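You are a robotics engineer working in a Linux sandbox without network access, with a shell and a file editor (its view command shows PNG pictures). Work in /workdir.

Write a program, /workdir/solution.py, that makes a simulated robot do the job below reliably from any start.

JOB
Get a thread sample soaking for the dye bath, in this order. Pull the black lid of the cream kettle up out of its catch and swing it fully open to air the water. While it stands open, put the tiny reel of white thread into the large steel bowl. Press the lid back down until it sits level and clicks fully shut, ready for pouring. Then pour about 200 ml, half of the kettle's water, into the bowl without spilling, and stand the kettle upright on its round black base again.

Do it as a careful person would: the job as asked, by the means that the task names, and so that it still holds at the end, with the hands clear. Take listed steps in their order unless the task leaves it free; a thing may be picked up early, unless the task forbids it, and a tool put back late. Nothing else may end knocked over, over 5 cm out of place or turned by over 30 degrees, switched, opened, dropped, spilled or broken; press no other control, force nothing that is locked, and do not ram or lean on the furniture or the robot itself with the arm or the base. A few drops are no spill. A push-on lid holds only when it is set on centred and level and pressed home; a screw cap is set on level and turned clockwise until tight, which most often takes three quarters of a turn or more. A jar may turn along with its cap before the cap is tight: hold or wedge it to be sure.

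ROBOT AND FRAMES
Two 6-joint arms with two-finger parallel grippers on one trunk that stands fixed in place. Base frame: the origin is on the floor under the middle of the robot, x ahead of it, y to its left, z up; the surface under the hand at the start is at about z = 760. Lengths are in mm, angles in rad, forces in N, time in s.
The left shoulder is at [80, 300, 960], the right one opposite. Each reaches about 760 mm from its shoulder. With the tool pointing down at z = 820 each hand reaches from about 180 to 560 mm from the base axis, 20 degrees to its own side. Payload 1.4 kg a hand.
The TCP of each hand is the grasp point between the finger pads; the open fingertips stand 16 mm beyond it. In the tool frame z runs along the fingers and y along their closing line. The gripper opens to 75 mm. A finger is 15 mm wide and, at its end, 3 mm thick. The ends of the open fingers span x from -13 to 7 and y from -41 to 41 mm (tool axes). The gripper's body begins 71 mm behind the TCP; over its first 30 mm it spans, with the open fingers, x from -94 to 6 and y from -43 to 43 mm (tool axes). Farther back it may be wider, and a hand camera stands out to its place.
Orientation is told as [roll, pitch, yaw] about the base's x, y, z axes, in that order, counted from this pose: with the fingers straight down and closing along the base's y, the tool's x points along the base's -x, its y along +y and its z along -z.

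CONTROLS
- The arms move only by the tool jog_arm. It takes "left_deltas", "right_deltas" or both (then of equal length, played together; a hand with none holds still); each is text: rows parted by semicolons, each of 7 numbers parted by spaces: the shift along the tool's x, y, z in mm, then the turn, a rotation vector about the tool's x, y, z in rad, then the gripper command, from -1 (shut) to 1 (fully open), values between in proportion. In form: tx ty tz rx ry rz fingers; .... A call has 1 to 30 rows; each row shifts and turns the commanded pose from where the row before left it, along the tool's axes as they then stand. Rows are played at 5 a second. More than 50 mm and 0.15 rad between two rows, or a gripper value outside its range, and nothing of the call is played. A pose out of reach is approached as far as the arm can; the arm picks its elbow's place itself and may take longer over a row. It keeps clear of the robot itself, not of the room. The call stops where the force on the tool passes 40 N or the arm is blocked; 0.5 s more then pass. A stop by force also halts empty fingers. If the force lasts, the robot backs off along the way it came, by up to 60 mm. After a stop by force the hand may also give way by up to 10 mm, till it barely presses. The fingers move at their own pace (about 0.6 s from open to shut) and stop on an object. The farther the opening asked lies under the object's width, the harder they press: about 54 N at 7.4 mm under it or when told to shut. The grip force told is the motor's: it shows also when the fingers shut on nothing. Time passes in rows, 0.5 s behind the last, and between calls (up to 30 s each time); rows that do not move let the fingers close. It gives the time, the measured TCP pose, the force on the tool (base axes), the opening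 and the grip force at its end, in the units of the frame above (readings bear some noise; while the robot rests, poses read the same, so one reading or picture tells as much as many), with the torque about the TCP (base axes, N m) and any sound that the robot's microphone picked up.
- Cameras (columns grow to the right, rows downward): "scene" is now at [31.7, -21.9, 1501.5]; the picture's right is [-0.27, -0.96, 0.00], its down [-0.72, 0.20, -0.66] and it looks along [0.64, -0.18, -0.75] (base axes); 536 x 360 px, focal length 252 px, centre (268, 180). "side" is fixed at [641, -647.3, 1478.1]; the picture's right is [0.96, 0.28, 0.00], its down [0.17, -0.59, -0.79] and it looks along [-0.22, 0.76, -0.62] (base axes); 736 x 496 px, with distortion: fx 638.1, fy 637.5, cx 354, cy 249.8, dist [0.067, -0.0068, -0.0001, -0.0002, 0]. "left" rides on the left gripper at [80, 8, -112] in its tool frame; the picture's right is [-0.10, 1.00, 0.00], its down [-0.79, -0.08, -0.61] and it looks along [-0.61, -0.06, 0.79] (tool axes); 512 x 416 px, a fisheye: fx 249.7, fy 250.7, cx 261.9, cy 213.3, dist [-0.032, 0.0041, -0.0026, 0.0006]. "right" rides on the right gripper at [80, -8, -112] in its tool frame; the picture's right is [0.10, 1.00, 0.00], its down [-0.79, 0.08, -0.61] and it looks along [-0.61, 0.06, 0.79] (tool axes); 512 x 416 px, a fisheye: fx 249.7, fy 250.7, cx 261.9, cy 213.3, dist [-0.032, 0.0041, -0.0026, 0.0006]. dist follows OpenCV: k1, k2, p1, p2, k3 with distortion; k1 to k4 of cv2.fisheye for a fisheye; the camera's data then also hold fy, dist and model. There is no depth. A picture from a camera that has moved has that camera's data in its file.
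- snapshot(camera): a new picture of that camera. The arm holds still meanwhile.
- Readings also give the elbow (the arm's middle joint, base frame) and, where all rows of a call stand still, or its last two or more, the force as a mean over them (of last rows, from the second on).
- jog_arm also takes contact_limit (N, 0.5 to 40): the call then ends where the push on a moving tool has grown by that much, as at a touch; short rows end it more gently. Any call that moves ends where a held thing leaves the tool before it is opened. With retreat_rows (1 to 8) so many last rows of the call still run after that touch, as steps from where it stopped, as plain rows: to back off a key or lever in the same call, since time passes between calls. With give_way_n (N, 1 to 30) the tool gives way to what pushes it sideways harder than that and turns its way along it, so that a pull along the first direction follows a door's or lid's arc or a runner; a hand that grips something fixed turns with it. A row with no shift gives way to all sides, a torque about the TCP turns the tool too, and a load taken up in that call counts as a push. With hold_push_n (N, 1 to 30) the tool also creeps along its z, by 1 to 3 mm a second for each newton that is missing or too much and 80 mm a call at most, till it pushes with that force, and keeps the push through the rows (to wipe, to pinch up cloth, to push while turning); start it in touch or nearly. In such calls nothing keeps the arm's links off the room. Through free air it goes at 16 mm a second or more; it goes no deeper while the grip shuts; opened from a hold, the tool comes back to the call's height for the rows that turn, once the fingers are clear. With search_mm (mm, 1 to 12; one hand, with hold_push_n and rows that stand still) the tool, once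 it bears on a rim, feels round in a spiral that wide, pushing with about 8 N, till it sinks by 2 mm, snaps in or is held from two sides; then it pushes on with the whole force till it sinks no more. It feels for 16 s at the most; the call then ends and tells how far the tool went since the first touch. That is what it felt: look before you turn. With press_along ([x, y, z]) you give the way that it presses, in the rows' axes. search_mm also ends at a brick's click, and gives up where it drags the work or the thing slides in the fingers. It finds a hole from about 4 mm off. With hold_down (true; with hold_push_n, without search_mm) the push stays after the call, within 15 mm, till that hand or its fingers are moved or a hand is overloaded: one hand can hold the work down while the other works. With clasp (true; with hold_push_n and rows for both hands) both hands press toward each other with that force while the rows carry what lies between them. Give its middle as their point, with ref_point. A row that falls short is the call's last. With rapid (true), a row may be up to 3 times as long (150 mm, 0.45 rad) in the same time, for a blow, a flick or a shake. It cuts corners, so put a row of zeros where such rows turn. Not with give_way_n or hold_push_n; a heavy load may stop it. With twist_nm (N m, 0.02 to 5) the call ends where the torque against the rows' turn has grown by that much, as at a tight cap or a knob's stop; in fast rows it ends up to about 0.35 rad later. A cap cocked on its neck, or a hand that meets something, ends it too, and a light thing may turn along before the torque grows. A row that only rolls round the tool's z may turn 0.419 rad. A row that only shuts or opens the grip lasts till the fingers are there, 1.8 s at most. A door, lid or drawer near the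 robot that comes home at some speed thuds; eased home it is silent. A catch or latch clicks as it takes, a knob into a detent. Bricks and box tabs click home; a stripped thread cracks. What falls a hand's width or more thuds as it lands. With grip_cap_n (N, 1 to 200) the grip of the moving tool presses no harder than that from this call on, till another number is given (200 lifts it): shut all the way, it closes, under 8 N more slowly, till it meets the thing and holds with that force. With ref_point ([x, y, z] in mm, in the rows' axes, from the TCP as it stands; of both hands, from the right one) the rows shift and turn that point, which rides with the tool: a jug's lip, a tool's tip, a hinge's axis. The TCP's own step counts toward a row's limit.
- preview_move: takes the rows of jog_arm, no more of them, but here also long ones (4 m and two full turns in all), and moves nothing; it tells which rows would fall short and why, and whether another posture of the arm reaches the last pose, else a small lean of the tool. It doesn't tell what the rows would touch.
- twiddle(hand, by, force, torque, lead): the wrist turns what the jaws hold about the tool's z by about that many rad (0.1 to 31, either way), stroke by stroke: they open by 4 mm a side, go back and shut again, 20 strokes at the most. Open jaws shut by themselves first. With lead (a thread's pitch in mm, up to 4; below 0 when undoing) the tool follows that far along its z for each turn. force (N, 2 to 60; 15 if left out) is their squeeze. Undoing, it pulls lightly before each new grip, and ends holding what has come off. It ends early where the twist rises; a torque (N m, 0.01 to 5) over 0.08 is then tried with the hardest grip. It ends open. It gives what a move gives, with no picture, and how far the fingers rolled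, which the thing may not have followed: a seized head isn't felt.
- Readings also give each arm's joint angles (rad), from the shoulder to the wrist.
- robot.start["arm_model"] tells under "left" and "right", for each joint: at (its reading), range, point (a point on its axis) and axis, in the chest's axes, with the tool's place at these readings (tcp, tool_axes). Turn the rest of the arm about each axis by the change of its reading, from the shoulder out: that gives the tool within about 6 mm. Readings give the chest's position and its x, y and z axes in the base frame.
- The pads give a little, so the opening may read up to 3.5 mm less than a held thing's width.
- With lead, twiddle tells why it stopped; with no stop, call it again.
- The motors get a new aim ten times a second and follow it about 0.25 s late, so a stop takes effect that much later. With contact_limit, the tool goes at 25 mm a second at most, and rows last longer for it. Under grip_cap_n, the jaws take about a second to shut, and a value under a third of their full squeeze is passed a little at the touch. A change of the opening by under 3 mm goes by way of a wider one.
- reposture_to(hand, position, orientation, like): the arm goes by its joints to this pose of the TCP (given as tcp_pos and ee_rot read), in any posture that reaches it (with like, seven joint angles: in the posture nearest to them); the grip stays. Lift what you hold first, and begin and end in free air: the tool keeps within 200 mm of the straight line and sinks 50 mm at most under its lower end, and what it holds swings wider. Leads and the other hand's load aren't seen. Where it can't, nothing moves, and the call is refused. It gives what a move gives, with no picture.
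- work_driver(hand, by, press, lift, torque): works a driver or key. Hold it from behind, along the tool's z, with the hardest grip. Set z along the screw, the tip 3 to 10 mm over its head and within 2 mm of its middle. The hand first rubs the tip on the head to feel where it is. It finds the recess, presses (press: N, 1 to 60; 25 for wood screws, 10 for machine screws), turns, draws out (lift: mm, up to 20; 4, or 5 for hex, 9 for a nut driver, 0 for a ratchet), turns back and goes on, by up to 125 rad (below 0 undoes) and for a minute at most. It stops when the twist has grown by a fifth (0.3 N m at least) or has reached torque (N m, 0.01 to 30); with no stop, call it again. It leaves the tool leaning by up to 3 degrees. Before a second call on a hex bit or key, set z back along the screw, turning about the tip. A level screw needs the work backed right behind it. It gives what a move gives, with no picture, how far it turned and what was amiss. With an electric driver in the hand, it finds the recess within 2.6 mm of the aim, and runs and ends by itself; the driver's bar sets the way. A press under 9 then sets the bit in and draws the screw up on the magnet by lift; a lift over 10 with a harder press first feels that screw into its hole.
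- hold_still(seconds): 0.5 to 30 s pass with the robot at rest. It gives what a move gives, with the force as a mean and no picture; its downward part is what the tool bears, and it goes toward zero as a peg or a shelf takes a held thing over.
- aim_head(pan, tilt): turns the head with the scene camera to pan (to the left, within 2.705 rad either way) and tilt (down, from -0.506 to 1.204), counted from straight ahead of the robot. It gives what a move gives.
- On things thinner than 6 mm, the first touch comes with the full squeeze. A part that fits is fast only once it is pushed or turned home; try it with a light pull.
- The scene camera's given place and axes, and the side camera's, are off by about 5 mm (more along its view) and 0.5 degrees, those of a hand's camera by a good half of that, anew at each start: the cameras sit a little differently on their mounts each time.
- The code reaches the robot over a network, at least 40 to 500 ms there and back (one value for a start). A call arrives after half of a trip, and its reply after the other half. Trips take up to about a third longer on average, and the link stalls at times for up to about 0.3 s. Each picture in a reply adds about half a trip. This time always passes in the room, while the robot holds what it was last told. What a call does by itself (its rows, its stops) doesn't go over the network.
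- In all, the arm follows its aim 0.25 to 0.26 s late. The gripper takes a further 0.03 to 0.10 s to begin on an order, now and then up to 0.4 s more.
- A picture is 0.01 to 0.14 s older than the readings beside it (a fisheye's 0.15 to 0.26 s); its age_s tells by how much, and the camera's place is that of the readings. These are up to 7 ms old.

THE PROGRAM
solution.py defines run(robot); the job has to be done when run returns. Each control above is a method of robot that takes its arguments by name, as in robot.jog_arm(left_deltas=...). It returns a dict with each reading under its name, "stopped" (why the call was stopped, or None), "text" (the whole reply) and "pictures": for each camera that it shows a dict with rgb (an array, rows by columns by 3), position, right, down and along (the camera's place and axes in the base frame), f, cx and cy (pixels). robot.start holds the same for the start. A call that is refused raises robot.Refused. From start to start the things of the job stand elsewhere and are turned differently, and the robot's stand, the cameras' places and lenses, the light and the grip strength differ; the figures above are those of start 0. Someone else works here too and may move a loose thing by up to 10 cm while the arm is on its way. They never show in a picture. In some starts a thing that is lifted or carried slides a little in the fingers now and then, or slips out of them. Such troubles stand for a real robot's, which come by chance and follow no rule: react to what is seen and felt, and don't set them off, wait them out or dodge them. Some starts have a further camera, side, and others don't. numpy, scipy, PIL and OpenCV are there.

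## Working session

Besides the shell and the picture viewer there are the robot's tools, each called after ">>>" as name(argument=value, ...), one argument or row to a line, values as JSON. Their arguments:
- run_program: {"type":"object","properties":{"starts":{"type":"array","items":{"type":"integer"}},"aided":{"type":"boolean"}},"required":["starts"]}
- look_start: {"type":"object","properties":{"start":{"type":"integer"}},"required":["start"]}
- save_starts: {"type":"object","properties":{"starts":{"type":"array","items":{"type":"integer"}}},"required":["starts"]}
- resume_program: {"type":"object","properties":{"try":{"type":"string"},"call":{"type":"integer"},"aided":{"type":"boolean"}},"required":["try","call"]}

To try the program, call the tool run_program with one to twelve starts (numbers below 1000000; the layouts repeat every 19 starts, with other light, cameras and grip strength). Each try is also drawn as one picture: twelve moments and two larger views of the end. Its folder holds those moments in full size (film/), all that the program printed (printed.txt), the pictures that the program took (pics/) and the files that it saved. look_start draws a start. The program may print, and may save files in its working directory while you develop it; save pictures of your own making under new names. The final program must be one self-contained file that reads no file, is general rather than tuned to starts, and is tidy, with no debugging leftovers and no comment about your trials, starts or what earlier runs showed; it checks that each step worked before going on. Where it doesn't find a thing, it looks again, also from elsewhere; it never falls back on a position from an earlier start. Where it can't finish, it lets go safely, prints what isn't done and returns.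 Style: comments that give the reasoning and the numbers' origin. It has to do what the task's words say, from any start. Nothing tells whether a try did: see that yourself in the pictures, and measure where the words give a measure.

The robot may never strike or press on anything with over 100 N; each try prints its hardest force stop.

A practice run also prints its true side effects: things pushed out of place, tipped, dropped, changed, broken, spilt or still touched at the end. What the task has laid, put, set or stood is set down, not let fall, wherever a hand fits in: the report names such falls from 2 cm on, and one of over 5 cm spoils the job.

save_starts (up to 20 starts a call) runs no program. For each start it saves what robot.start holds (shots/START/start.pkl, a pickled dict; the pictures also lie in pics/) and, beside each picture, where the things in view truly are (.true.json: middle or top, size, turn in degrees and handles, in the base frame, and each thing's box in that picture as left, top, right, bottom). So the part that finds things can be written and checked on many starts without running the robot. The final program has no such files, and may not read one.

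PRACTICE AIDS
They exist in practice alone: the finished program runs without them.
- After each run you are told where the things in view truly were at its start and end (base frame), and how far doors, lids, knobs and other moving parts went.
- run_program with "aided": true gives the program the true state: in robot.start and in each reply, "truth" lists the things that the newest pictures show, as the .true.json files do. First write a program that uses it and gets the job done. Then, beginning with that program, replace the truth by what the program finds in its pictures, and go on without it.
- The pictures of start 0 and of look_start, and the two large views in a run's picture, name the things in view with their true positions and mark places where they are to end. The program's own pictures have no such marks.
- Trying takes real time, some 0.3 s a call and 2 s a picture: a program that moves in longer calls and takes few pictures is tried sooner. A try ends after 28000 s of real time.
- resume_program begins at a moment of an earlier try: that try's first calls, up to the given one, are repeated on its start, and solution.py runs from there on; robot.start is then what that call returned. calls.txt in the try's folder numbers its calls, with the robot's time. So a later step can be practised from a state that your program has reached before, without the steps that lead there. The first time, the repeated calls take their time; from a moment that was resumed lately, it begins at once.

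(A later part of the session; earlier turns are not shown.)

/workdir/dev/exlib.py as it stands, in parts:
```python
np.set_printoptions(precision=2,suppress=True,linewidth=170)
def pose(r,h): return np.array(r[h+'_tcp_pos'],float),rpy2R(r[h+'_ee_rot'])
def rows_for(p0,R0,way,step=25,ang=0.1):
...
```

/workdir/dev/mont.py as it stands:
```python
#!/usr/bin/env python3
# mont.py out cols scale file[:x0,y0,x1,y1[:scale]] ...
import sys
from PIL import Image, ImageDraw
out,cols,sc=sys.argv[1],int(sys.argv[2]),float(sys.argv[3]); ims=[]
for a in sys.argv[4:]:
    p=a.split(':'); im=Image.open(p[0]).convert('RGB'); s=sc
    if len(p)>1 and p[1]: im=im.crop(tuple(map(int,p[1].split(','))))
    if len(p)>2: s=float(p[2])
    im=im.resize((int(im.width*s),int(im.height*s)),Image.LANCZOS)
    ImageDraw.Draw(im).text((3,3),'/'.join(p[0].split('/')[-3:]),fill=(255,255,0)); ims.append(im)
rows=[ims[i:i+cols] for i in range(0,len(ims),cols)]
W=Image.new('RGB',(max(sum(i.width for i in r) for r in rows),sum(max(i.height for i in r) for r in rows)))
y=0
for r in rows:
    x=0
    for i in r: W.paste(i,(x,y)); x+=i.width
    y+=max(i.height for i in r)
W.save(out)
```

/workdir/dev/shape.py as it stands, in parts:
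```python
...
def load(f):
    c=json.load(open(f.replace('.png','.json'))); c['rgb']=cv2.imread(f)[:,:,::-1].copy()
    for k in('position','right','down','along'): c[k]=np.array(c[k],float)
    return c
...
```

View /tmp/a.png

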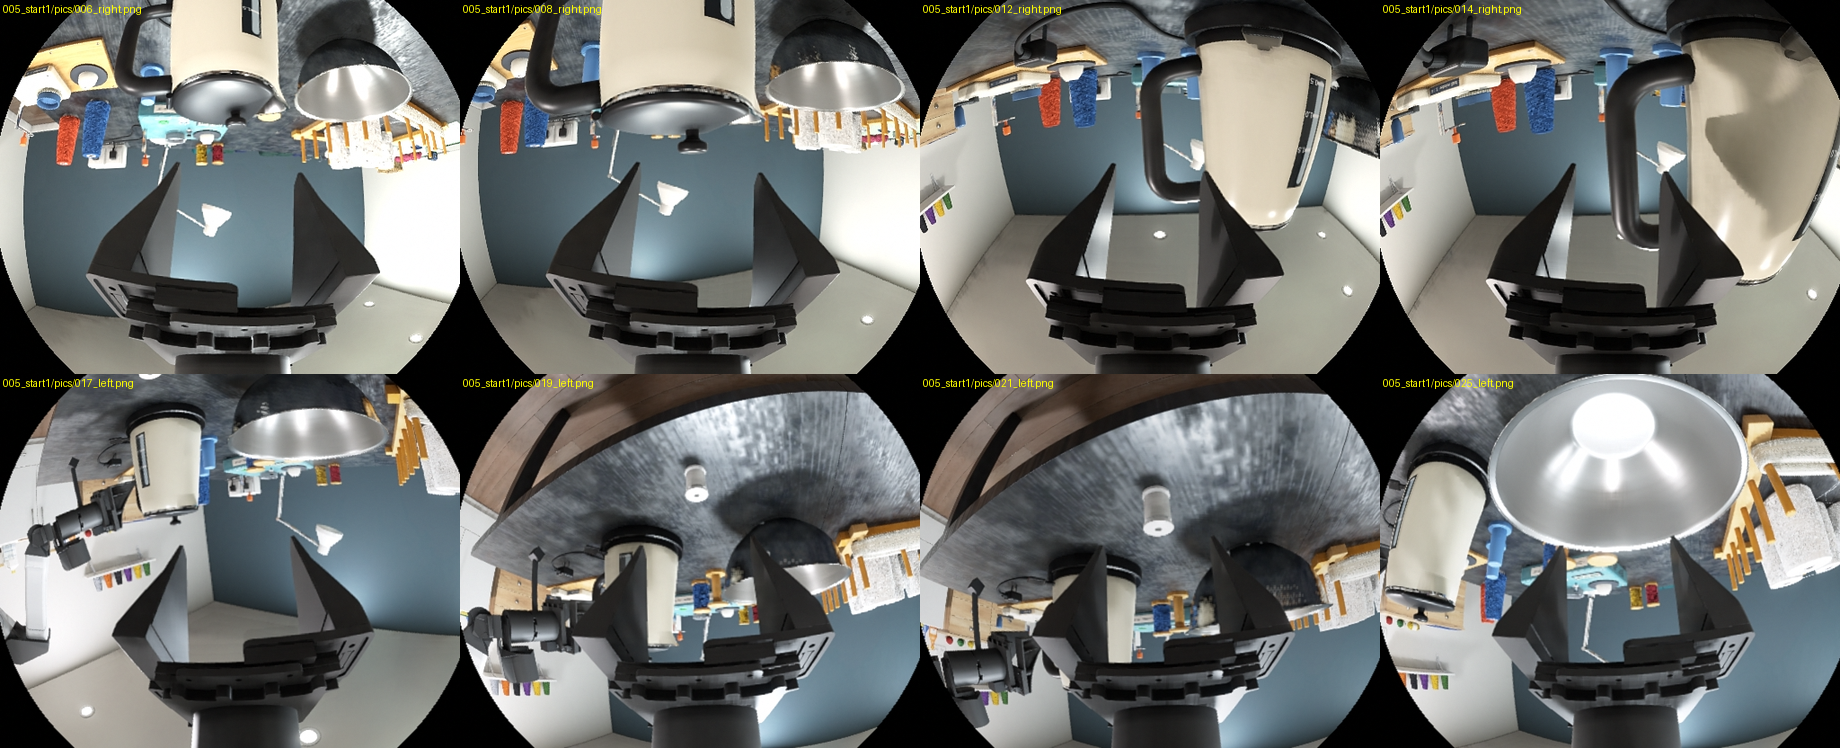

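```bash
cd /workdir/dev && sed -i 's/^out,cols,sc=/import os\nif os.path.exists(sys.argv[1]): os.remove(sys.argv[1])\nout,cols,sc=/' mont.py && cat > vis.py <<'EOF'
import numpy as np
import cv2
from scipy.spatial.transform import Rotation

DOWN = np.diag([-1.0, 1.0, -1.0])
UP = np.array([0.0, 0.0, 1.0])
def unit(v):
    v = np.asarray(v, float)
    return v / (np.linalg.norm(v, axis=-1, keepdims=True) + 1e-12)
def turn(v): return Rotation.from_rotvec(np.asarray(v, float)).as_matrix()
def turn_of(R): return Rotation.from_matrix(R).as_rotvec()
class Pose:
    def __init__(self, p=(0, 0, 0), R=np.eye(3)):
        self.p, self.R = np.array(p, float), np.array(R, float)
    def __matmul__(self, o): return Pose(self.p + self.R @ o.p, self.R @ o.R)
    def __call__(self, pts): return np.asarray(pts, float) @ self.R.T + self.p
    def inv(self): return Pose(-self.R.T @ self.p, self.R.T)
    def moved(self, x): return Pose(self.p + x[:3], turn(x[3:]) @ self.R)
    def minus(self, o): return np.r_[self.p - o.p, turn_of(self.R @ o.R.T)]
def hand_pose(r, side):
    return Pose(r[side + '_tcp_pos'], Rotation.from_euler('xyz', r[side + '_ee_rot']).as_matrix() @ DOWN)

def hand_hulls(opening):
    hulls = [[(x, y, z) for x in (-96, 10) for y in (-50, 50) for z in (-72, -90)],
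             [(x, y, z) for x in (-75, -10) for y in (-33, 33) for z in (-90, -190)],
             [(x, y, z) for x in (-96, -45) for y in (-50, 50) for z in (-52, -72)]]
    for s in (-1, 1):
        y = opening / 2
        hulls.append([(x, s * (y + t), z) for x, t, z in ((-13, -1, 17), (8, -1, 17), (-13, 4, 17), (8, 4, 17), (-62, -1, -42),
                      (-62, 20, -55), (13, -1, -66), (13, 27, -58), (13, 27, -70), (-62, -1, -70), (-62, 27, -70))])
    return [np.array(h, float) for h in hulls]

class View:
    def __init__(self, pic, hand=None, opening=75):
        self.rgb = np.ascontiguousarray(pic['rgb'][:, :, :3])
        self.pose = Pose(pic['position'], np.array([pic['right'], pic['down'], pic['along']]).T)
        self.focal = np.array([pic['f'], pic.get('fy', pic['f'])])
        self.centre = np.array([pic['cx'], pic['cy']]) - 0.5
        self.fisheye = pic.get('model') == 'fisheye'
        self.dist = np.array(pic['dist'], float) if 'dist' in pic else np.zeros(5)
        self.hand = hand
        self.log = np.log(self.rgb.astype(np.float32) + 20)
        h, w = self.rgb.shape[:2]
        free = np.zeros((h, w), np.uint8); free[2:-2, 2:-2] = 1
        if hand is not None:
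            v, u = np.mgrid[:h, :w]
            free[np.hypot(u - self.centre[0], v - self.centre[1]) > 252] = 0
            for hull in hand_hulls(opening):
                t = np.linspace(0, 1, 5)[:, None, None, None]
                pts = (hull[None, :, None] * t + hull[None, None] * (1 - t)).reshape(-1, 3)
                cv2.fillConvexPoly(free, cv2.convexHull(self.project(hand(pts)).astype(np.int32)), 0)
            free = cv2.erode(free, np.ones((5, 5), np.uint8))
        self.free = free.astype(np.float32)
    def bend(self, a):
        k = self.dist; a2 = a * a
        return 1 + a2 * (k[0] + a2 * (k[1] + (a2 * (k[2] + a2 * k[3]) if self.fisheye else 0)))
    def project(self, pts):
        c = (np.asarray(pts, float) - self.pose.p) @ self.pose.R
        r = np.hypot(c[..., 0], c[..., 1]) + 1e-9
        a = np.arctan2(r, c[..., 2]) if self.fisheye else np.minimum(r / np.maximum(c[..., 2], 1e-6), 3)
        return c[..., :2] * (a * self.bend(a) / r)[..., None] * self.focal + self.centre
    def rays(self, uv):
        xy = (np.asarray(uv, float) - self.centre) / self.focal
        r = np.linalg.norm(xy, axis=-1, keepdims=True) + 1e-9
        a = r
        for _ in range(8): a = r / self.bend(a)
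        a = a if self.fisheye else np.arctan(a)
        return np.concatenate([xy / r * np.sin(a), np.cos(a)], -1) @ self.pose.R.T

def sample(img, uv):
    uv = np.asarray(uv, np.float32); flat = uv.reshape(-1, 2); n = len(flat)
    flat = np.r_[flat, np.zeros((-n % 512, 2), np.float32)].reshape(-1, 512, 2)
    out = cv2.remap(img, flat, None, cv2.INTER_LINEAR, borderMode=cv2.BORDER_CONSTANT)
    return out.reshape((-1,) + img.shape[2:])[:n].reshape(uv.shape[:-1] + img.shape[2:])

# outline: rows of point(3), tangent(3), outward(3), sign, weight
def curve(pts, out, sign, weight=1.0):
    pts = np.asarray(pts, float); n = len(pts)
    return np.c_[pts, unit(np.gradient(pts, axis=0)), np.broadcast_to(out, pts.shape), np.full(n, sign), np.full(n, weight)]
def ring(r, z, a0, a1, n, x=0.0):
    a = np.linspace(a0, a1, n)
    return np.c_[x + r * np.cos(a), r * np.sin(a), np.full(n, z, float)]
def flanks(eye, r0, z0, r1, z1, n, sign, x=0.0, weight=1.0):
    az, d = np.arctan2(eye[1], eye[0] - x), np.hypot(eye[0] - x, eye[1])
    half = np.arccos(np.clip((r0 + (r1 - r0) * (eye[2] - z0) / (z1 - z0)) / d, -1, 1))
    r, z = np.linspace(r0, r1, n), np.linspace(z0, z1, n)
    return [curve(np.c_[x + r * np.cos(a), r * np.sin(a), z], (np.cos(a), np.sin(a), 0), sign, weight) for a in (az - half, az + half)], az, half

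def place(view, pose, outline):
    P = pose(outline[:, :3]); uv = view.project(P)
    t = unit(view.project(P + outline[:, 3:6] @ pose.R.T * 0.1) - uv)
    n = np.c_[-t[:, 1], t[:, 0]]
    n *= np.sign(((view.project(P + outline[:, 6:9] @ pose.R.T * 0.1) - uv) * n).sum(1) + 1e-12)[:, None]
    return P, uv, n

def contrast(inner, outer, sign):
    d = inner - outer
    lum = d.mean(-1)
    hue = np.abs(d[..., 0] - d[..., 2] - 0 * lum)
    return np.where(sign == 0, np.abs(lum), sign * lum) + np.where(sign < 0, 0.0, hue)

def spread(pose, pivot, shift, swing, spin=0.0):
    cols = [np.r_[e * shift_i, 0, 0, 0] for e, shift_i in zip(np.eye(3), np.broadcast_to(shift, 3))]
    cols += [np.r_[np.cross(e, pose.p - pivot), e] * s for e, s in zip(np.eye(3), np.broadcast_to(swing, 3))]
    cols.append(np.r_[0, 0, 0, pose.R[:, 2] * spin])
    return np.array(cols).T

def search(view, shape, pose, B, gaps=(14, 9, 6, 4, 2.5), n=1200):
    rng = np.random.default_rng(0)
    k = B.shape[1]; Z = rng.normal(size=(3 * n, k)); Z[0] = 0; best = pose
    for gap in gaps:
        o = shape(best.inv()(view.pose.p))
        _, uv, nrm = place(view, best, o)
        img = cv2.GaussianBlur(view.log, (0, 0), gap / 2.5)
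        X = Z @ B.T
        P = np.einsum('kij,nj->kni', turn(X[:, 3:]) @ pose.R, o[:, :3], optimize=True) + (pose.p + X[:, :3])[:, None]
        uv = view.project(P)
        size = np.linalg.norm(view.pose.p - best(o[:, :3]), axis=1)
        g = np.minimum(gap, np.maximum(2.0, 9 * view.focal[0] / size))[:, None]
        a, b = uv - g * nrm, uv + g * nrm
        seen = sample(view.free, a) * sample(view.free, b)
        c = np.clip(contrast(sample(img, a), sample(img, b), o[:, 9]), -0.5, 0.5)
        score = ((c * seen + 0.15 * (1 - seen)) @ o[:, 10]) / o[:, 10].sum() - 0.0015 * (Z ** 2).sum(1)
        top = Z[np.argsort(-score)[:40]]
        best = pose.moved(B @ top[0])
        cov = np.cov(top.T) * 0.25 + 0.002 * np.eye(k)
        Z = top[(rng.random(n) ** 2 * 40).astype(int)] + rng.multivariate_normal(np.zeros(k), cov, n); Z[:5] = top[:5]
    return best

def edges(view, pose, o, reach):
    P, uv, nrm = place(view, pose, o)
    s = np.arange(-reach - 1.5, reach + 1.51, 0.5)
    along = np.c_[nrm[:, 1], -nrm[:, 0]]
    line = uv[:, None] + s[None, :, None] * nrm[:, None]
    rgb = view.rgb.astype(np.float32)
    prof = sum(sample(rgb, line + k * along[:, None]) for k in (-1, 0, 1)) / 3
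    prof = np.sqrt(prof + 20) / 5
    c = contrast(prof[:, :-4], prof[:, 4:], o[:, 9:10]); s = s[2:-2]
    c = c * (sample(view.free, line[:, 2:-2]) > 0.99)
    peak = (c[:, 1:-1] >= c[:, :-2]) & (c[:, 1:-1] > c[:, 2:])
    merit = np.minimum(c[:, 1:-1], 0.35) * peak * np.exp(-0.5 * (s[1:-1] / (0.8 * reach)) ** 2)
    j = merit.argmax(1) + 1; i = np.arange(len(o))
    lo, mid, hi = c[i, j - 1], c[i, j], c[i, j + 1]
    off = s[j] + 0.25 * np.clip((lo - hi) / np.minimum(lo - 2 * mid + hi, -1e-6), -1, 1)
    seen = sample(view.free, uv) > 0.99
    strength = np.clip((mid - 0.04) / 0.15, 0, 1) * (merit[i, j - 1] > 0) * seen
    return P, uv, nrm, off, strength, seen

def refine(view, shape, pose, prior, B, reaches=(6, 5, 4, 3, 3, 2, 2, 2)):
    info = np.linalg.inv(B @ B.T + np.diag([1e-4] * 3 + [1e-8] * 3))
    for reach in reaches:
        o = shape(pose.inv()(view.pose.p))
        P, uv, nrm, off, strength, seen = edges(view, pose, o, reach)
        g = np.stack([((view.project(P + e * 0.1) - uv) * nrm).sum(1) * 10 for e in np.eye(3)], 1)
        J = np.c_[g, np.cross(P - pose.p, g)]
        x = np.zeros(6)
        for _ in range(4):
            w = 0.5 * strength * o[:, 10] / (1 + ((off - J @ x) / (0.35 * reach)) ** 2) ** 2
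            x = np.linalg.solve((J.T * w) @ J + info, (J.T * w) @ off - info @ pose.minus(prior))
        pose = pose.moved(x)
    hit = (strength > 0.3) * np.exp(-0.5 * (off - J @ x) ** 2)
    return pose, (hit @ o[:, 10]) / max(seen @ o[:, 10], 1), int(seen.sum())
EOF
cat > kshape.py <<'EOF'
from vis import *
K0=dict(r0=77.5,z0=20,r1=60,z1=190,rt=59.5,zt=193,hu=127,ht=178,hb=52,hc=22,hr=11,gz0=45,gz1=145,gw=9,go=1.0,kr=10.5,kz=226,kz0=219,ku=13,ks=5,dome=210,rl=59,zl=199,slope=0)
def kshape(K,lid=True):
  def shape(eye):
    rad=lambda z:K['r0']+(K['r1']-K['r0'])*(z-K['z0'])/(K['z1']-K['z0'])
    parts,az,half=flanks(eye,rad(28),28,rad(165),165,18,0)
    parts.append(curve(ring(K['r0'],K['z0'],az-half+.15,az+half-.15,24),(0,0,-1),1))
    top=curve(ring(K['rt'],K['zt'],az-half+.15,az+half-.15,24),(0,0,1),1)
    top[np.abs(np.arctan2(top[:,1],top[:,0]))<0.9,10]=0; parts.append(top)
    hu,ht,hb,hc=K['hu'],K['ht'],K['hb'],K['hc']; t=np.linspace(0,np.pi/2,5)
    x=np.r_[np.linspace(-68,hc-hu,5)[:-1],hc-hu-hc*np.sin(t),np.full(8,-hu),hc-hu-hc*np.cos(t),np.linspace(hc-hu,-82,4)[1:]]
    z=np.r_[np.full(4,ht),ht-hc+hc*np.cos(t),np.linspace(ht-hc,hb+hc,10)[1:-1],hb+hc-hc*np.sin(t),np.full(3,hb)]
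    L=np.c_[x,0*x,z]; n=unit(np.cross(np.gradient(L,axis=0),L-eye))
    parts+=[curve(L+s*K['hr']*n,s*n,-1) for s in(1,-1)]
    z=np.linspace(K['gz0']+5,K['gz1']-5,8)
    for s in(1,-1):
        parts.append(curve(np.c_[np.full(8,s*K['gw']),rad(z)+K['go'],z],(s,0,0),-1))
        zz=K['gz1'] if s>0 else K['gz0']
        parts.append(curve(np.c_[np.linspace(-5,5,3),np.full(3,rad(zz)+K['go']),np.full(3,zz)],(0,0,s),-1))
    if lid:
        f,_,_=flanks(eye,K['kr'],K['kz0']+1.5,K['kr'],K['kz']-1.5,3,-1,K['ku']); parts+=f
        a=np.arctan2(eye[1],eye[0]-K['ku'])+(np.pi if eye[2]>K['kz'] else 0)
        parts.append(curve(ring(K['kr']-2,K['kz'],a-.8,a+.8,5,K['ku']),(0,0,1),-1))
    o=np.vstack(parts)
    d=unit(eye-o[:,:3]); Q=o[:,None,:3]+d[:,None]*np.array([4,10,20,35,55,80,110])[None,:,None]
    hid=((np.hypot(Q[...,0],Q[...,1])<rad(Q[...,2])-1.5)&(Q[...,2]>0)&(Q[...,2]<200)).any(1)
    if K.get('all'): o[hid,10]=0; return o
    return o[~hid&(o[:,10]>0)]
  return shape
EOF
cat > dbg.py <<'EOF'
from vis import *
import pickle,glob,json
np.set_printoptions(precision=1,suppress=True,linewidth=170)
def overlay(v,pose,shape,H=400,pad=12,gamma=0.75):
    o=shape(pose.inv()(v.pose.p)); o=o[o[:,10]>0]; uv=v.project(pose(o[:,:3])); h,w=v.rgb.shape[:2]
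    x0,y0=np.clip(uv.min(0)-pad,0,[w-20,h-20]).astype(int); x1,y1=np.clip(uv.max(0)+pad,[x0+20,y0+20],[w,h]).astype(int)
    sc=min(H/(y1-y0),1.6*H/(x1-x0)); im=(255*(v.rgb/255.)**gamma).astype(np.uint8); im[v.free==0,2]=np.minimum(im[v.free==0,2].astype(int)+70,255)
    im=cv2.resize(im[y0:y1,x0:x1],None,fx=sc,fy=sc,interpolation=cv2.INTER_CUBIC)
    for p in uv: cv2.circle(im,tuple((((p-[x0,y0]+.5)*sc-.5)*16).astype(int).tolist()),20,(255,0,0),-1,cv2.LINE_AA,4)
    return im
def sheet(ims,f='/tmp/a.png',W=1700):
    rows=[[]]
    for i in ims:
        if sum(j.shape[1] for j in rows[-1])+i.shape[1]>W and rows[-1]: rows.append([])
        rows[-1].append(i)
    out=np.zeros((sum(max(i.shape[0] for i in r) for r in rows),max(sum(i.shape[1] for i in r) for r in rows),3),np.uint8); y=0
    for r in rows:
        x=0
        for i in r: out[y:y+i.shape[0],x:x+i.shape[1]]=i; x+=i.shape[1]
        y+=max(i.shape[0] for i in r)
    cv2.imwrite(f,out[:,:,::-1])
def dataset(pat='/workdir/runs/005_start*/data.pkl'):
    for f in sorted(glob.glob(pat)):
        D=pickle.load(open(f,'rb')); T={t['name']:t for t in D['truth']}
        for e in D['log']:
            hand=None if e['tag']=='scene' else hand_pose(e['read'],e['h'])
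            yield f.split('/')[-2],e['tag'],View(e['cam'],hand,e['read'][e['h']+'_opening']),T,e
def ktrue(T): return Pose(np.r_[T['kettle base']['centre'][:2],776.],turn([0,0,np.pi/2]))
def shot(s,cam):
    d=pickle.load(open(f'/workdir/shots/{s}/start.pkl','rb')); T={}
    for f in glob.glob(f'/workdir/shots/{s}/pics/*.true.json'):
        for t in json.load(open(f))['things']: T[t['name']]=t
    hand=hand_pose(d,cam) if cam in('left','right') else None
    return View(d['pictures'][cam],hand),T
EOF
cat > t1.py <<'EOF'
from dbg import *; from kshape import *
import time
sh=kshape(K0); ims=[]; fits=[]
for run,tag,v,T,e in dataset():
    if tag not in('knobfar','knobnear','hfar','hnear','obs'): continue
    k=ktrue(T); B=spread(k,v.hand.p,8,np.radians(4),0.02); t=time.time()
    p=search(v,sh,k,B); p,q,n=refine(v,sh,p,k,B)
    true_hand=k@p.inv()@v.hand; d=true_hand.minus(v.hand)
    print(run,tag,round(q,2),n,d[:3],np.degrees(d[3:]),round(time.time()-t,1))
    fits.append((run,tag,p,q))
    if run in('005_start1','005_start6'): ims.append(overlay(v,p,sh))
sheet(ims); pickle.dump(fits,open('fits.pkl','wb'))
EOF
python3 t1.py
```

```text
005_start0 knobfar 0.54 119 [ 0.2 -5.4  5. ] [ 0.3 -0.   0.6] 0.6
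005_start0 knobnear 0.67 76 [-3.3  3.9  4.9] [ 1.9 -2.5 -6.1] 0.6
005_start0 hfar 0.56 137 [ 7.4 -6.1  7.5] [ 2.2 -1.5  1.9] 0.4
005_start0 hnear 0.57 106 [ 1.6 -4.7  6. ] [ 4.4 -2.3  0.5] 0.4
005_start0 obs 0.72 119 [10.1  1.9  0.9] [-1.5 -3.8 -1.6] 0.4
005_start1 knobfar 0.63 123 [-6.2  1.8 -9.8] [ 5.3 -1.  -6.5] 0.5
005_start1 knobnear 0.54 87 [ 1.  -5.1 -5.4] [3.6 3.3 2. ] 0.6
005_start1 hfar 0.5 134 [17.6 -5.1 -2.7] [4.4 2.2 3. ] 0.5
005_start1 hnear 0.48 104 [ 8.  -0.6 -0.8] [ 4.3 -0.1 -2. ] 0.5
005_start1 obs 0.71 116 [ 5.2 -0.4 -2. ] [-0.  -0.8 -1. ] 0.4
005_start17 knobfar 0.55 114 [ 4.5 -1.7  2.5] [-1.6 -0.2  2.7] 0.4
005_start17 knobnear 0.59 78 [-4.3  1.7  4.6] [-0.9 -3.  -1. ] 0.6
005_start17 hfar 0.54 135 [ 9.2 -4.1  7. ] [-0.4 -1.8  2.4] 0.6
005_start17 hnear 0.59 104 [ 4.1 -2.8  6.3] [ 1.4 -2.7  1.2] 0.5
005_start17 obs 0.58 129 [10.2 -8.5 -7. ] [ 2.5 -0.7  1.3] 0.4
005_start3 knobfar 0.52 112 [-0.2  3.2  1.8] [-3.8 -1.7  1.3] 0.6
005_start3 knobnear 0.62 78 [-3.   2.2  3.1] [-4.2 -2.3 -0.3] 0.5
005_start3 hfar 0.53 134 [ 3.  -5.1  2.8] [-3.5 -1.5  3.3] 0.4
005_start3 hnear 0.52 106 [ 1.5 -2.6 11.1] [-1.2 -2.7  1.9] 0.4
005_start3 obs 0.66 118 [10.8  0.5 -6.7] [ 0.9  2.1 -1.2] 0.4
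005_start5 knobfar 0.52 135 [ -2.9 -10.7  -9. ] [-1.7  2.3  1.8] 0.6
005_start5 knobnear 0.56 97 [ -6.3  -8.1 -10.2] [-1.5  1.   1.5] 0.6
005_start5 hfar 0.5 130 [10.7 -5.6 -6.1] [-1.   1.8  2. ] 0.4
005_start5 hnear 0.43 106 [ 1.1 -1.6 -2.6] [ 0.4 -1.  -2.2] 0.4
005_start5 obs 0.63 126 [ 9.2 -5.8 -2.8] [-1.3  0.1  1.5] 0.4
005_start6 knobfar 0.54 147 [ -6.9  -8.4 -15.5] [-4.3  4.3  2.4] 0.6
005_start6 knobnear 0.65 103 [ -1.4   1.2 -21.1] [-3.3  2.7 -4.8] 0.6
005_start6 hfar 0.51 123 [ 13.4  -0.5 -23.6] [-3.1  5.8  1.6] 0.6
005_start6 hnear 0.52 111 [ 11.4   1.7 -22.9] [ 0.5  4.1 -0.2] 0.6
005_start6 obs 0.71 117 [ 7.  -2.7 -0.3] [-2.4 -3.7 -4.6] 0.5
```

View /tmp/a.png

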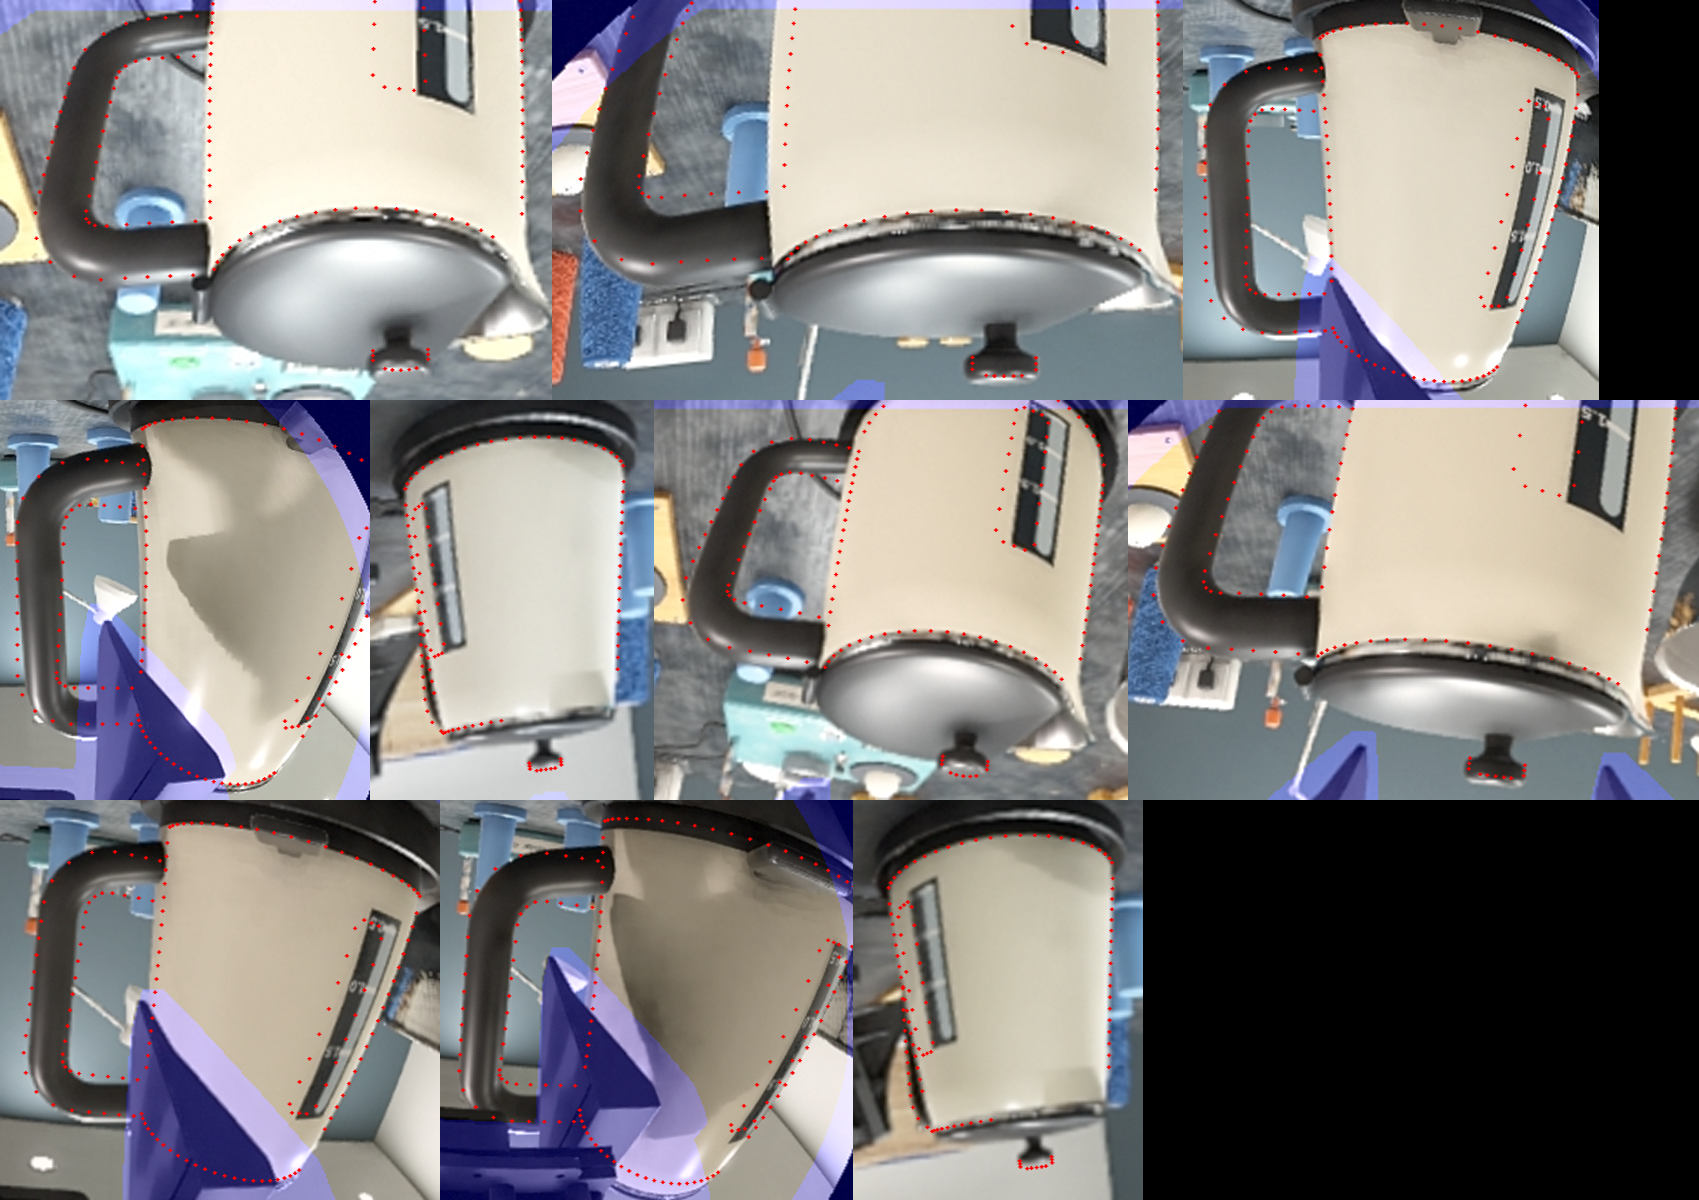

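```bash
cd /workdir/dev && python3 - <<'EOF'
s=open('kshape.py').read()
s=s.replace("gz0=45,gz1=145,gw=9,go=1.0,","gz0=38,gz1=145,gw=0.14,ga=1.33,go=0.5,hx=11,hu2=127,bulge=0,sb=0,st=0,").replace(",dome=210,rl=59,zl=199,slope=0","").replace("kz=226,kz0=219","kz=229,kz0=222").replace(",ks=5","").replace("ht=178,hb=52","ht=180,hb=49")
s=s.replace("parts.append(curve(np.c_[np.full(8,s*K['gw']),rad(z)+K['go'],z],(s,0,0),-1))","a=K['ga']+s*K['gw']*(70/rad(z))**K.get('gp',1); parts.append(curve(np.c_[(rad(z)+K['go'])*np.cos(a),(rad(z)+K['go'])*np.sin(a),z],(-s,0,0),-1))")
s=s.replace("parts.append(curve(np.c_[np.linspace(-5,5,3),np.full(3,rad(zz)+K['go']),np.full(3,zz)],(0,0,s),-1))","parts.append(curve(ring(rad(zz)+K['go'],zz,K['ga']-.08,K['ga']+.08,3),(0,0,s),-1))")
s=s.replace("L=np.c_[x,0*x,z];","x=x+(K['hu']-K['hu2'])*(ht-z)/(ht-hb)*np.clip((-x-80)/40,0,1); z=z+np.where(z>120,K['st'],K['sb'])*(x+hu)/60; L=np.c_[x,0*x,z];")
s=s.replace("curve(L+s*K['hr']*n,s*n,-1)","curve(L+s*n*np.array([K['hr'],K['hx'],K['hr']]),s*n,-1)")
s=s.replace("/(K['z1']-K['z0'])\n","/(K['z1']-K['z0'])\n")
s=s.replace("    parts.append(curve(ring(K['r0'],K['z0']","    for p in parts: p[:,:2]*=(1+K['bulge']*(1-((p[:,2:3]-100)/70)**2)/70)\n    parts.append(curve(ring(K['r0']+K['df'],K['z0']").replace("K0=dict(","K0=dict(df=0,gp=1,")
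open('kshape.py','w').write(s)
EOF
cat > bundle.py <<'EOF'
from dbg import *; from kshape import *
from scipy.optimize import least_squares
import sys
items=[]
for run,tag,v,T,e in dataset():
    if tag in('knobfar','knobnear','hfar','hnear','obs'):
        k=ktrue(T); items.append([v,k,spread(k,v.hand.p,10,np.radians(4),0.0),None,run+tag])
for s in range(19):
    v,T=shot(s,'side'); k=ktrue(T); items.append([v,k,spread(k,v.pose.p,3.5,np.radians(.35),0.0),None,'side%d'%s])
K=dict(K0); free=[k for k in K if k not in('z1','ku','all')]
for it,reach in enumerate([8,6,5,4,3,3,2,2,2]):
    sh=kshape(K)
    for I in items:
        v,k,B=I[:3]
        if it in(0,2,4): I[3]=search(v,sh,k,B,n=500)
        I[3],q,n=refine(v,sh,I[3],k,B,(reach,reach)); I[5:]=[q]
    H=np.zeros((len(free),)*2); b=np.zeros(len(free)); Ka=dict(K,all=1)
    for v,k,B,pose,name,q in items:
        if q<0.3: continue
        eye=pose.inv()(v.pose.p); o=kshape(Ka)(eye)
        P,uv,nrm,off,st,seen=edges(v,pose,o,reach)
        g=np.stack([((v.project(P+e*0.1)-uv)*nrm).sum(1)*10 for e in np.eye(3)],1); J=np.c_[g,np.cross(P-pose.p,g)]
        S=np.stack([((v.project(pose(kshape(dict(Ka,**{f:K[f]+1e-3}))(eye)[:,:3]))-uv)*nrm).sum(1)*1e3 for f in free],1)
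        w=st*o[:,10]/(1+(off/(0.5*reach))**2)**2
        info=np.linalg.inv(B@B.T+np.diag([1e-4]*3+[1e-8]*3))
        A=(J.T*w)@J+info; C=(J.T*w)@S; r=(J.T*w)@off-info@pose.minus(k)
        H+=(S.T*w)@S-C.T@np.linalg.solve(A,C); b+=(S.T*w)@off-C.T@np.linalg.solve(A,r)
    H+=np.eye(len(free))*1.0
    # anchor: the knob's middle is 222 over the foot, the widest radius is 78
    dx=np.linalg.solve(H,b)
    for f,d in zip(free,dx): K[f]=round(K[f]+d,3)
    print(it,np.mean([I[5] for I in items]).round(3),{k:float(round(v,2)) for k,v in K.items()},flush=True) if it in(0,4,8) else 0
print([(I[4][-12:],round(I[5],2)) for I in items if I[5]<0.65])
print('side offsets',np.mean([I[3].minus(I[1]) for I in items if 'side' in I[4]],0))
pickle.dump(K,open('K.pkl','wb'))
sheet([overlay(I[0],I[3],kshape(K)) for I in items if 'start6' in I[4] or I[4] in('side5','side6','side4','side7')])
EOF
python3 bundle.py
```

```text
0 0.576 {'df': -0.38, 'gp': 0.15, 'r0': 78.97, 'z0': 18.83, 'r1': 60.92, 'z1': 190.0, 'rt': 59.38, 'zt': 194.9, 'hu': 123.97, 'ht': 181.47, 'hb': 48.5, 'hc': 25.36, 'hr': 10.87, 'gz0': 37.12, 'gz1': 146.77, 'gw': 0.17, 'ga': 1.32, 'go': -0.09, 'hx': 11.04, 'hu2': 129.51, 'bulge': -0.11, 'sb': -1.02, 'st': -1.49, 'kr': 11.0, 'kz': 227.5, 'kz0': 222.0, 'ku': 13.0}
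4 0.749 {'df': -0.94, 'gp': -0.18, 'r0': 79.72, 'z0': 19.36, 'r1': 60.95, 'z1': 190.0, 'rt': 58.72, 'zt': 195.26, 'hu': 120.4, 'ht': 184.68, 'hb': 46.76, 'hc': 28.75, 'hr': 10.85, 'gz0': 37.78, 'gz1': 147.5, 'gw': 0.17, 'ga': 1.35, 'go': 0.09, 'hx': 11.03, 'hu2': 128.73, 'bulge': -0.04, 'sb': -2.11, 'st': -4.88, 'kr': 11.54, 'kz': 225.08, 'kz0': 222.0, 'ku': 13.0}
8 0.78 {'df': -1.02, 'gp': -0.19, 'r0': 79.85, 'z0': 19.61, 'r1': 60.9, 'z1': 190.0, 'rt': 58.71, 'zt': 195.02, 'hu': 120.11, 'ht': 185.51, 'hb': 45.75, 'hc': 30.18, 'hr': 10.85, 'gz0': 38.04, 'gz1': 147.38, 'gw': 0.17, 'ga': 1.35, 'go': 0.09, 'hx': 11.12, 'hu2': 128.61, 'bulge': -0.11, 'sb': -5.0, 'st': -6.09, 'kr': 11.48, 'kz': 224.83, 'kz0': 222.0, 'ku': 13.0}
[('side2', np.float64(0.64)), ('side6', np.float64(0.53)), ('side8', np.float64(0.35)), ('side12', np.float64(0.63)), ('side13', np.float64(0.55)), ('side14', np.float64(0.5)), ('side15', np.float64(0.59)), ('side17', np.float64(0.46))]
side offsets [ 0.3 -0.2 -1.5 -0.  -0.  -0. ]
```

View /tmp/a.png

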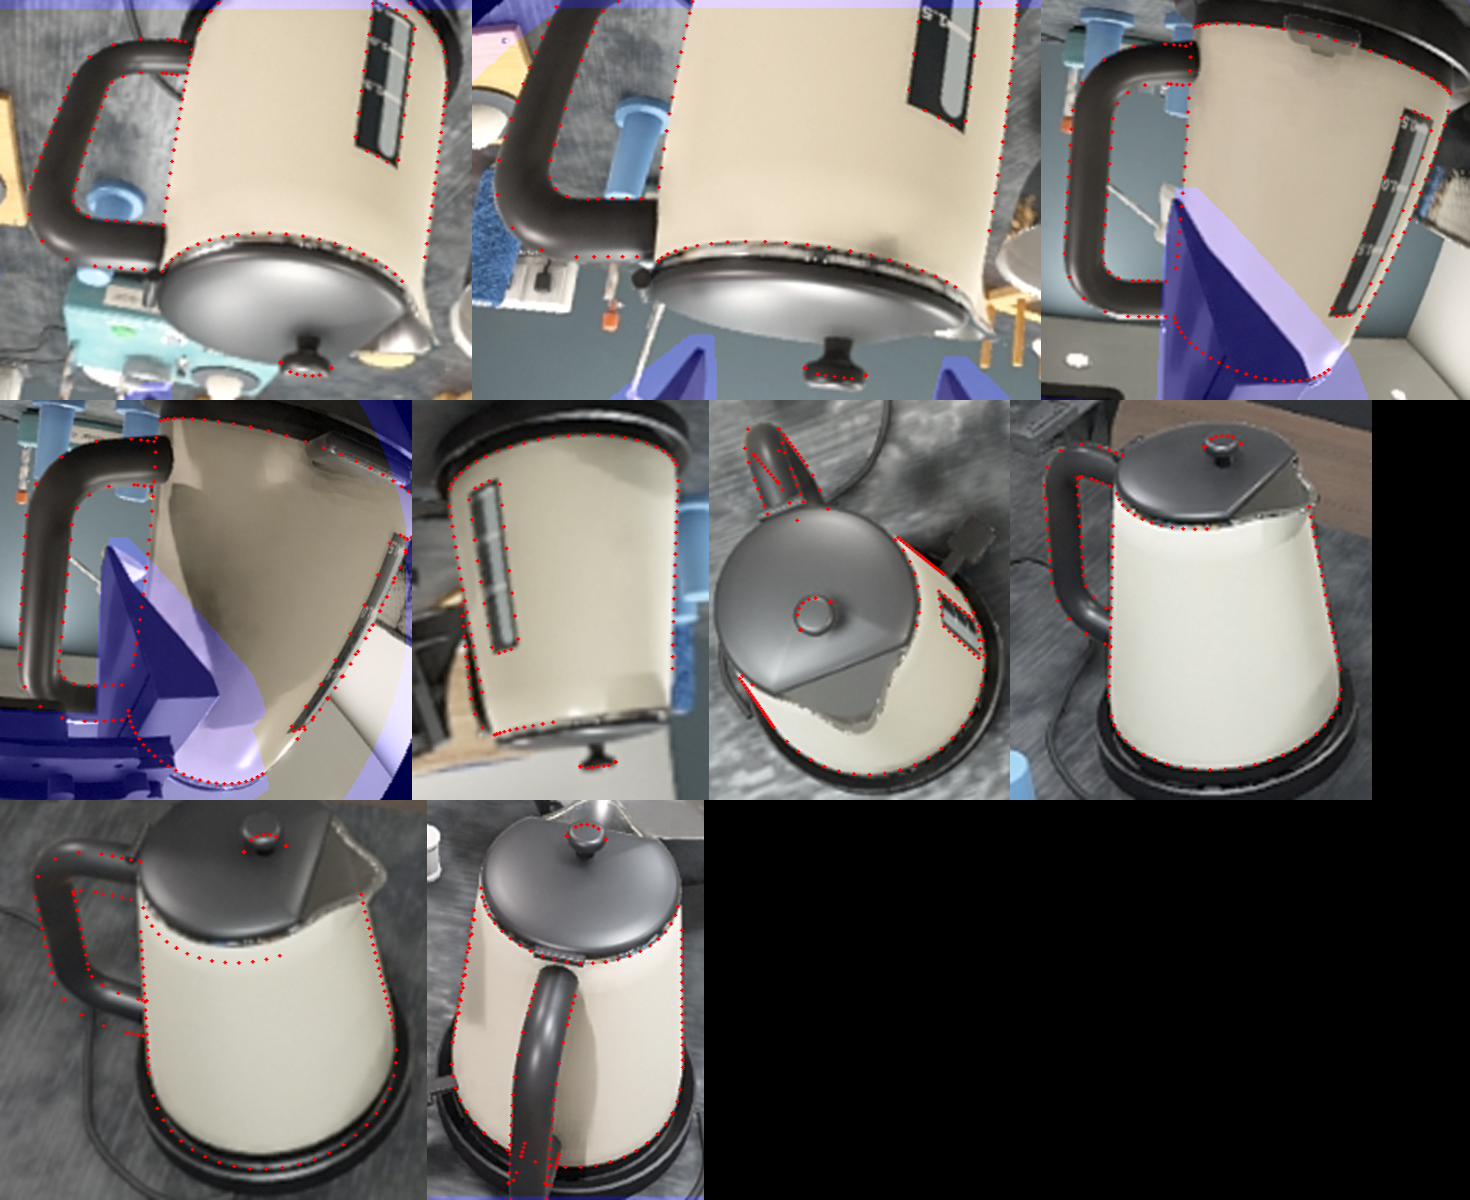

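```bash
cd /workdir/dev && cat > t2.py <<'EOF'
from dbg import *; from kshape import *
K=pickle.load(open('K.pkl','rb')); K.update(kz=227.5,kz0=220.5); sh=kshape(K); ims=[]
def rect(v,p,u0,u1,z0,z1,sc,az=0):
    U,Z=np.meshgrid(np.arange(u0,u1,1/sc),np.arange(z1,z0,-1/sc))
    im=sample((255*(v.rgb/255.)**.6).astype(np.float32),v.project(p(np.stack([U*np.cos(az),U*np.sin(az),Z],-1)))).astype(np.uint8).copy()
    for u in range(u0//10*10,u1,10):
        for z in range(z0//10*10,z1,10): cv2.circle(im,(int((u-u0)*sc),int((z1-z)*sc)),2 if u%50==0 and z%50==0 else 1,(255,0,0),-1)
        if u%20==0: cv2.putText(im,str(u),(int((u-u0)*sc)-8,12),0,.4,(255,255,0))
    for z in range(z0//10*10,z1,10): cv2.putText(im,str(z),(0,int((z1-z)*sc)+4),0,.4,(255,255,0))
    return im
for run,tag,v,T,e in dataset():
    k=ktrue(T)
    if tag=='knobnear' and run in('005_start6','005_start17') or tag=='obs' and run=='005_start17':
        B=spread(k,v.hand.p,10,np.radians(4),0.02); p=search(v,sh,k,B); p,q,n=refine(v,sh,p,k,B); eye=p.inv()(v.pose.p); print(eye,q)
        ims.append(rect(v,p,-80,90,170,240,5))
        if tag=='obs': ims.append(rect(v,p,-105,105,-30,50,4,np.arctan2(eye[1],eye[0])-np.pi/2))
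sheet(ims)
EOF
python3 t2.py
```

```text
[-38.3 176.1 243.6] 0.8645785082077161
[344.5 318.6 221.7] 0.7977732294055037
[-44.  178.2 234.5] 0.8904911807325766
```

View /tmp/a.png

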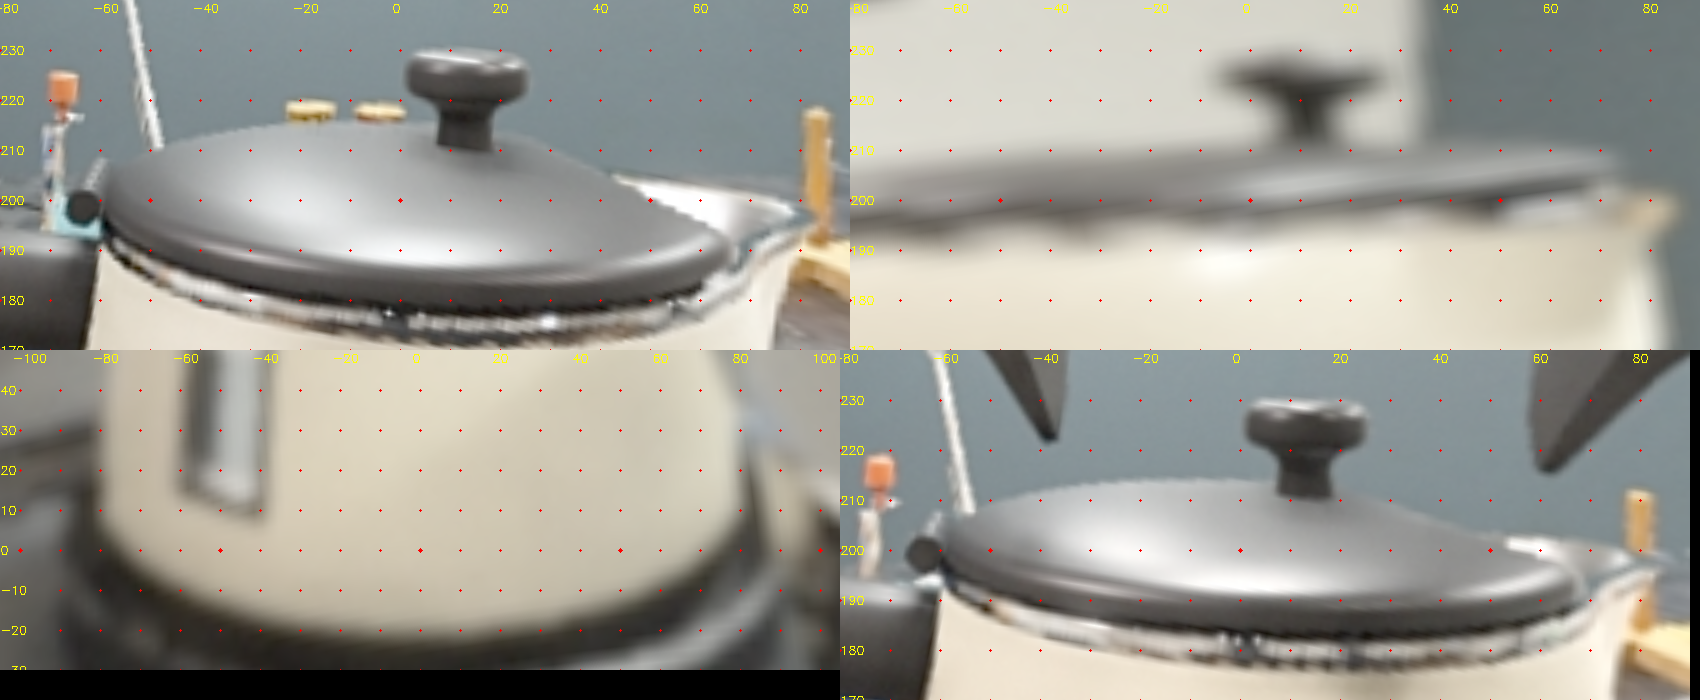

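```bash
cd /workdir/dev && cat > t3.py <<'EOF'
from dbg import *
ims=[]
def rect(v,p,u0,u1,z0,z1,sc,az=0):
    U,Z=np.meshgrid(np.arange(u0,u1,1/sc),np.arange(z1,z0,-1/sc))
    im=sample((255*(v.rgb/255.)**.6).astype(np.float32),v.project(p(np.stack([U*np.cos(az),U*np.sin(az),Z],-1)))).astype(np.uint8).copy()
    for u in range(u0//10*10,u1,10):
        for z in range(z0//10*10,z1,10): cv2.circle(im,(int((u-u0)*sc),int((z1-z)*sc)),2 if u%50==0 and z%50==0 else 1,(255,0,0),-1)
    return im
def bshape(B):
  def shape(eye):
    r=ring(B['R'],125,0,2*np.pi,73)[:-1]; parts=[curve(r,r*[1,1,0],1)]
    return np.vstack(parts)
  return shape
sh=bshape(dict(R=128))
for run,tag,v,T,e in dataset():
    b=Pose(np.r_[T['dye bowl']['centre'][:2],760])
    if tag in('bowl','obs') and run in('005_start6','005_start17'):
        B=spread(b,v.hand.p,10,np.radians(4),0.0); p=search(v,sh,b,B); p,q,n=refine(v,sh,p,b,B); eye=p.inv()(v.pose.p); print(eye,q,(b@p.inv()@v.hand).minus(v.hand))
        if tag=='obs': ims.append(rect(v,p,-150,150,-10,140,2.8,np.arctan2(eye[1],eye[0])-np.pi/2))
        else: ims.append(overlay(v,p,sh,480,gamma=1.5))
    if tag=='snear' and run in('005_start6','005_start17','005_start0'):
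        uv=v.project(T['thread spool']['centre']).astype(int); ims.append(cv2.resize(v.rgb[max(0,uv[1]-60):uv[1]+60,uv[0]-60:uv[0]+60],None,fx=3,fy=3,interpolation=cv2.INTER_CUBIC))
sheet(ims)
EOF
python3 t3.py
```

```text
[-326.2   95.7  239.1] 0.8262352375151457 [ 9.5  0.3 -2.4  0.1 -0.   0. ]
[-150.8   49.3  251.2] 0.7263763357256418 [ 6.5 -0.  -1.8  0.   0.  -0. ]
[-331.1   94.2  240.3] 0.870983813791434 [-1.3 -4.4 10.4 -0.  -0.  -0.1]
[-160.2   47.9  250.1] 0.8964497244243416 [ 0.3 -5.6  1.3 -0.  -0.  -0. ]
```

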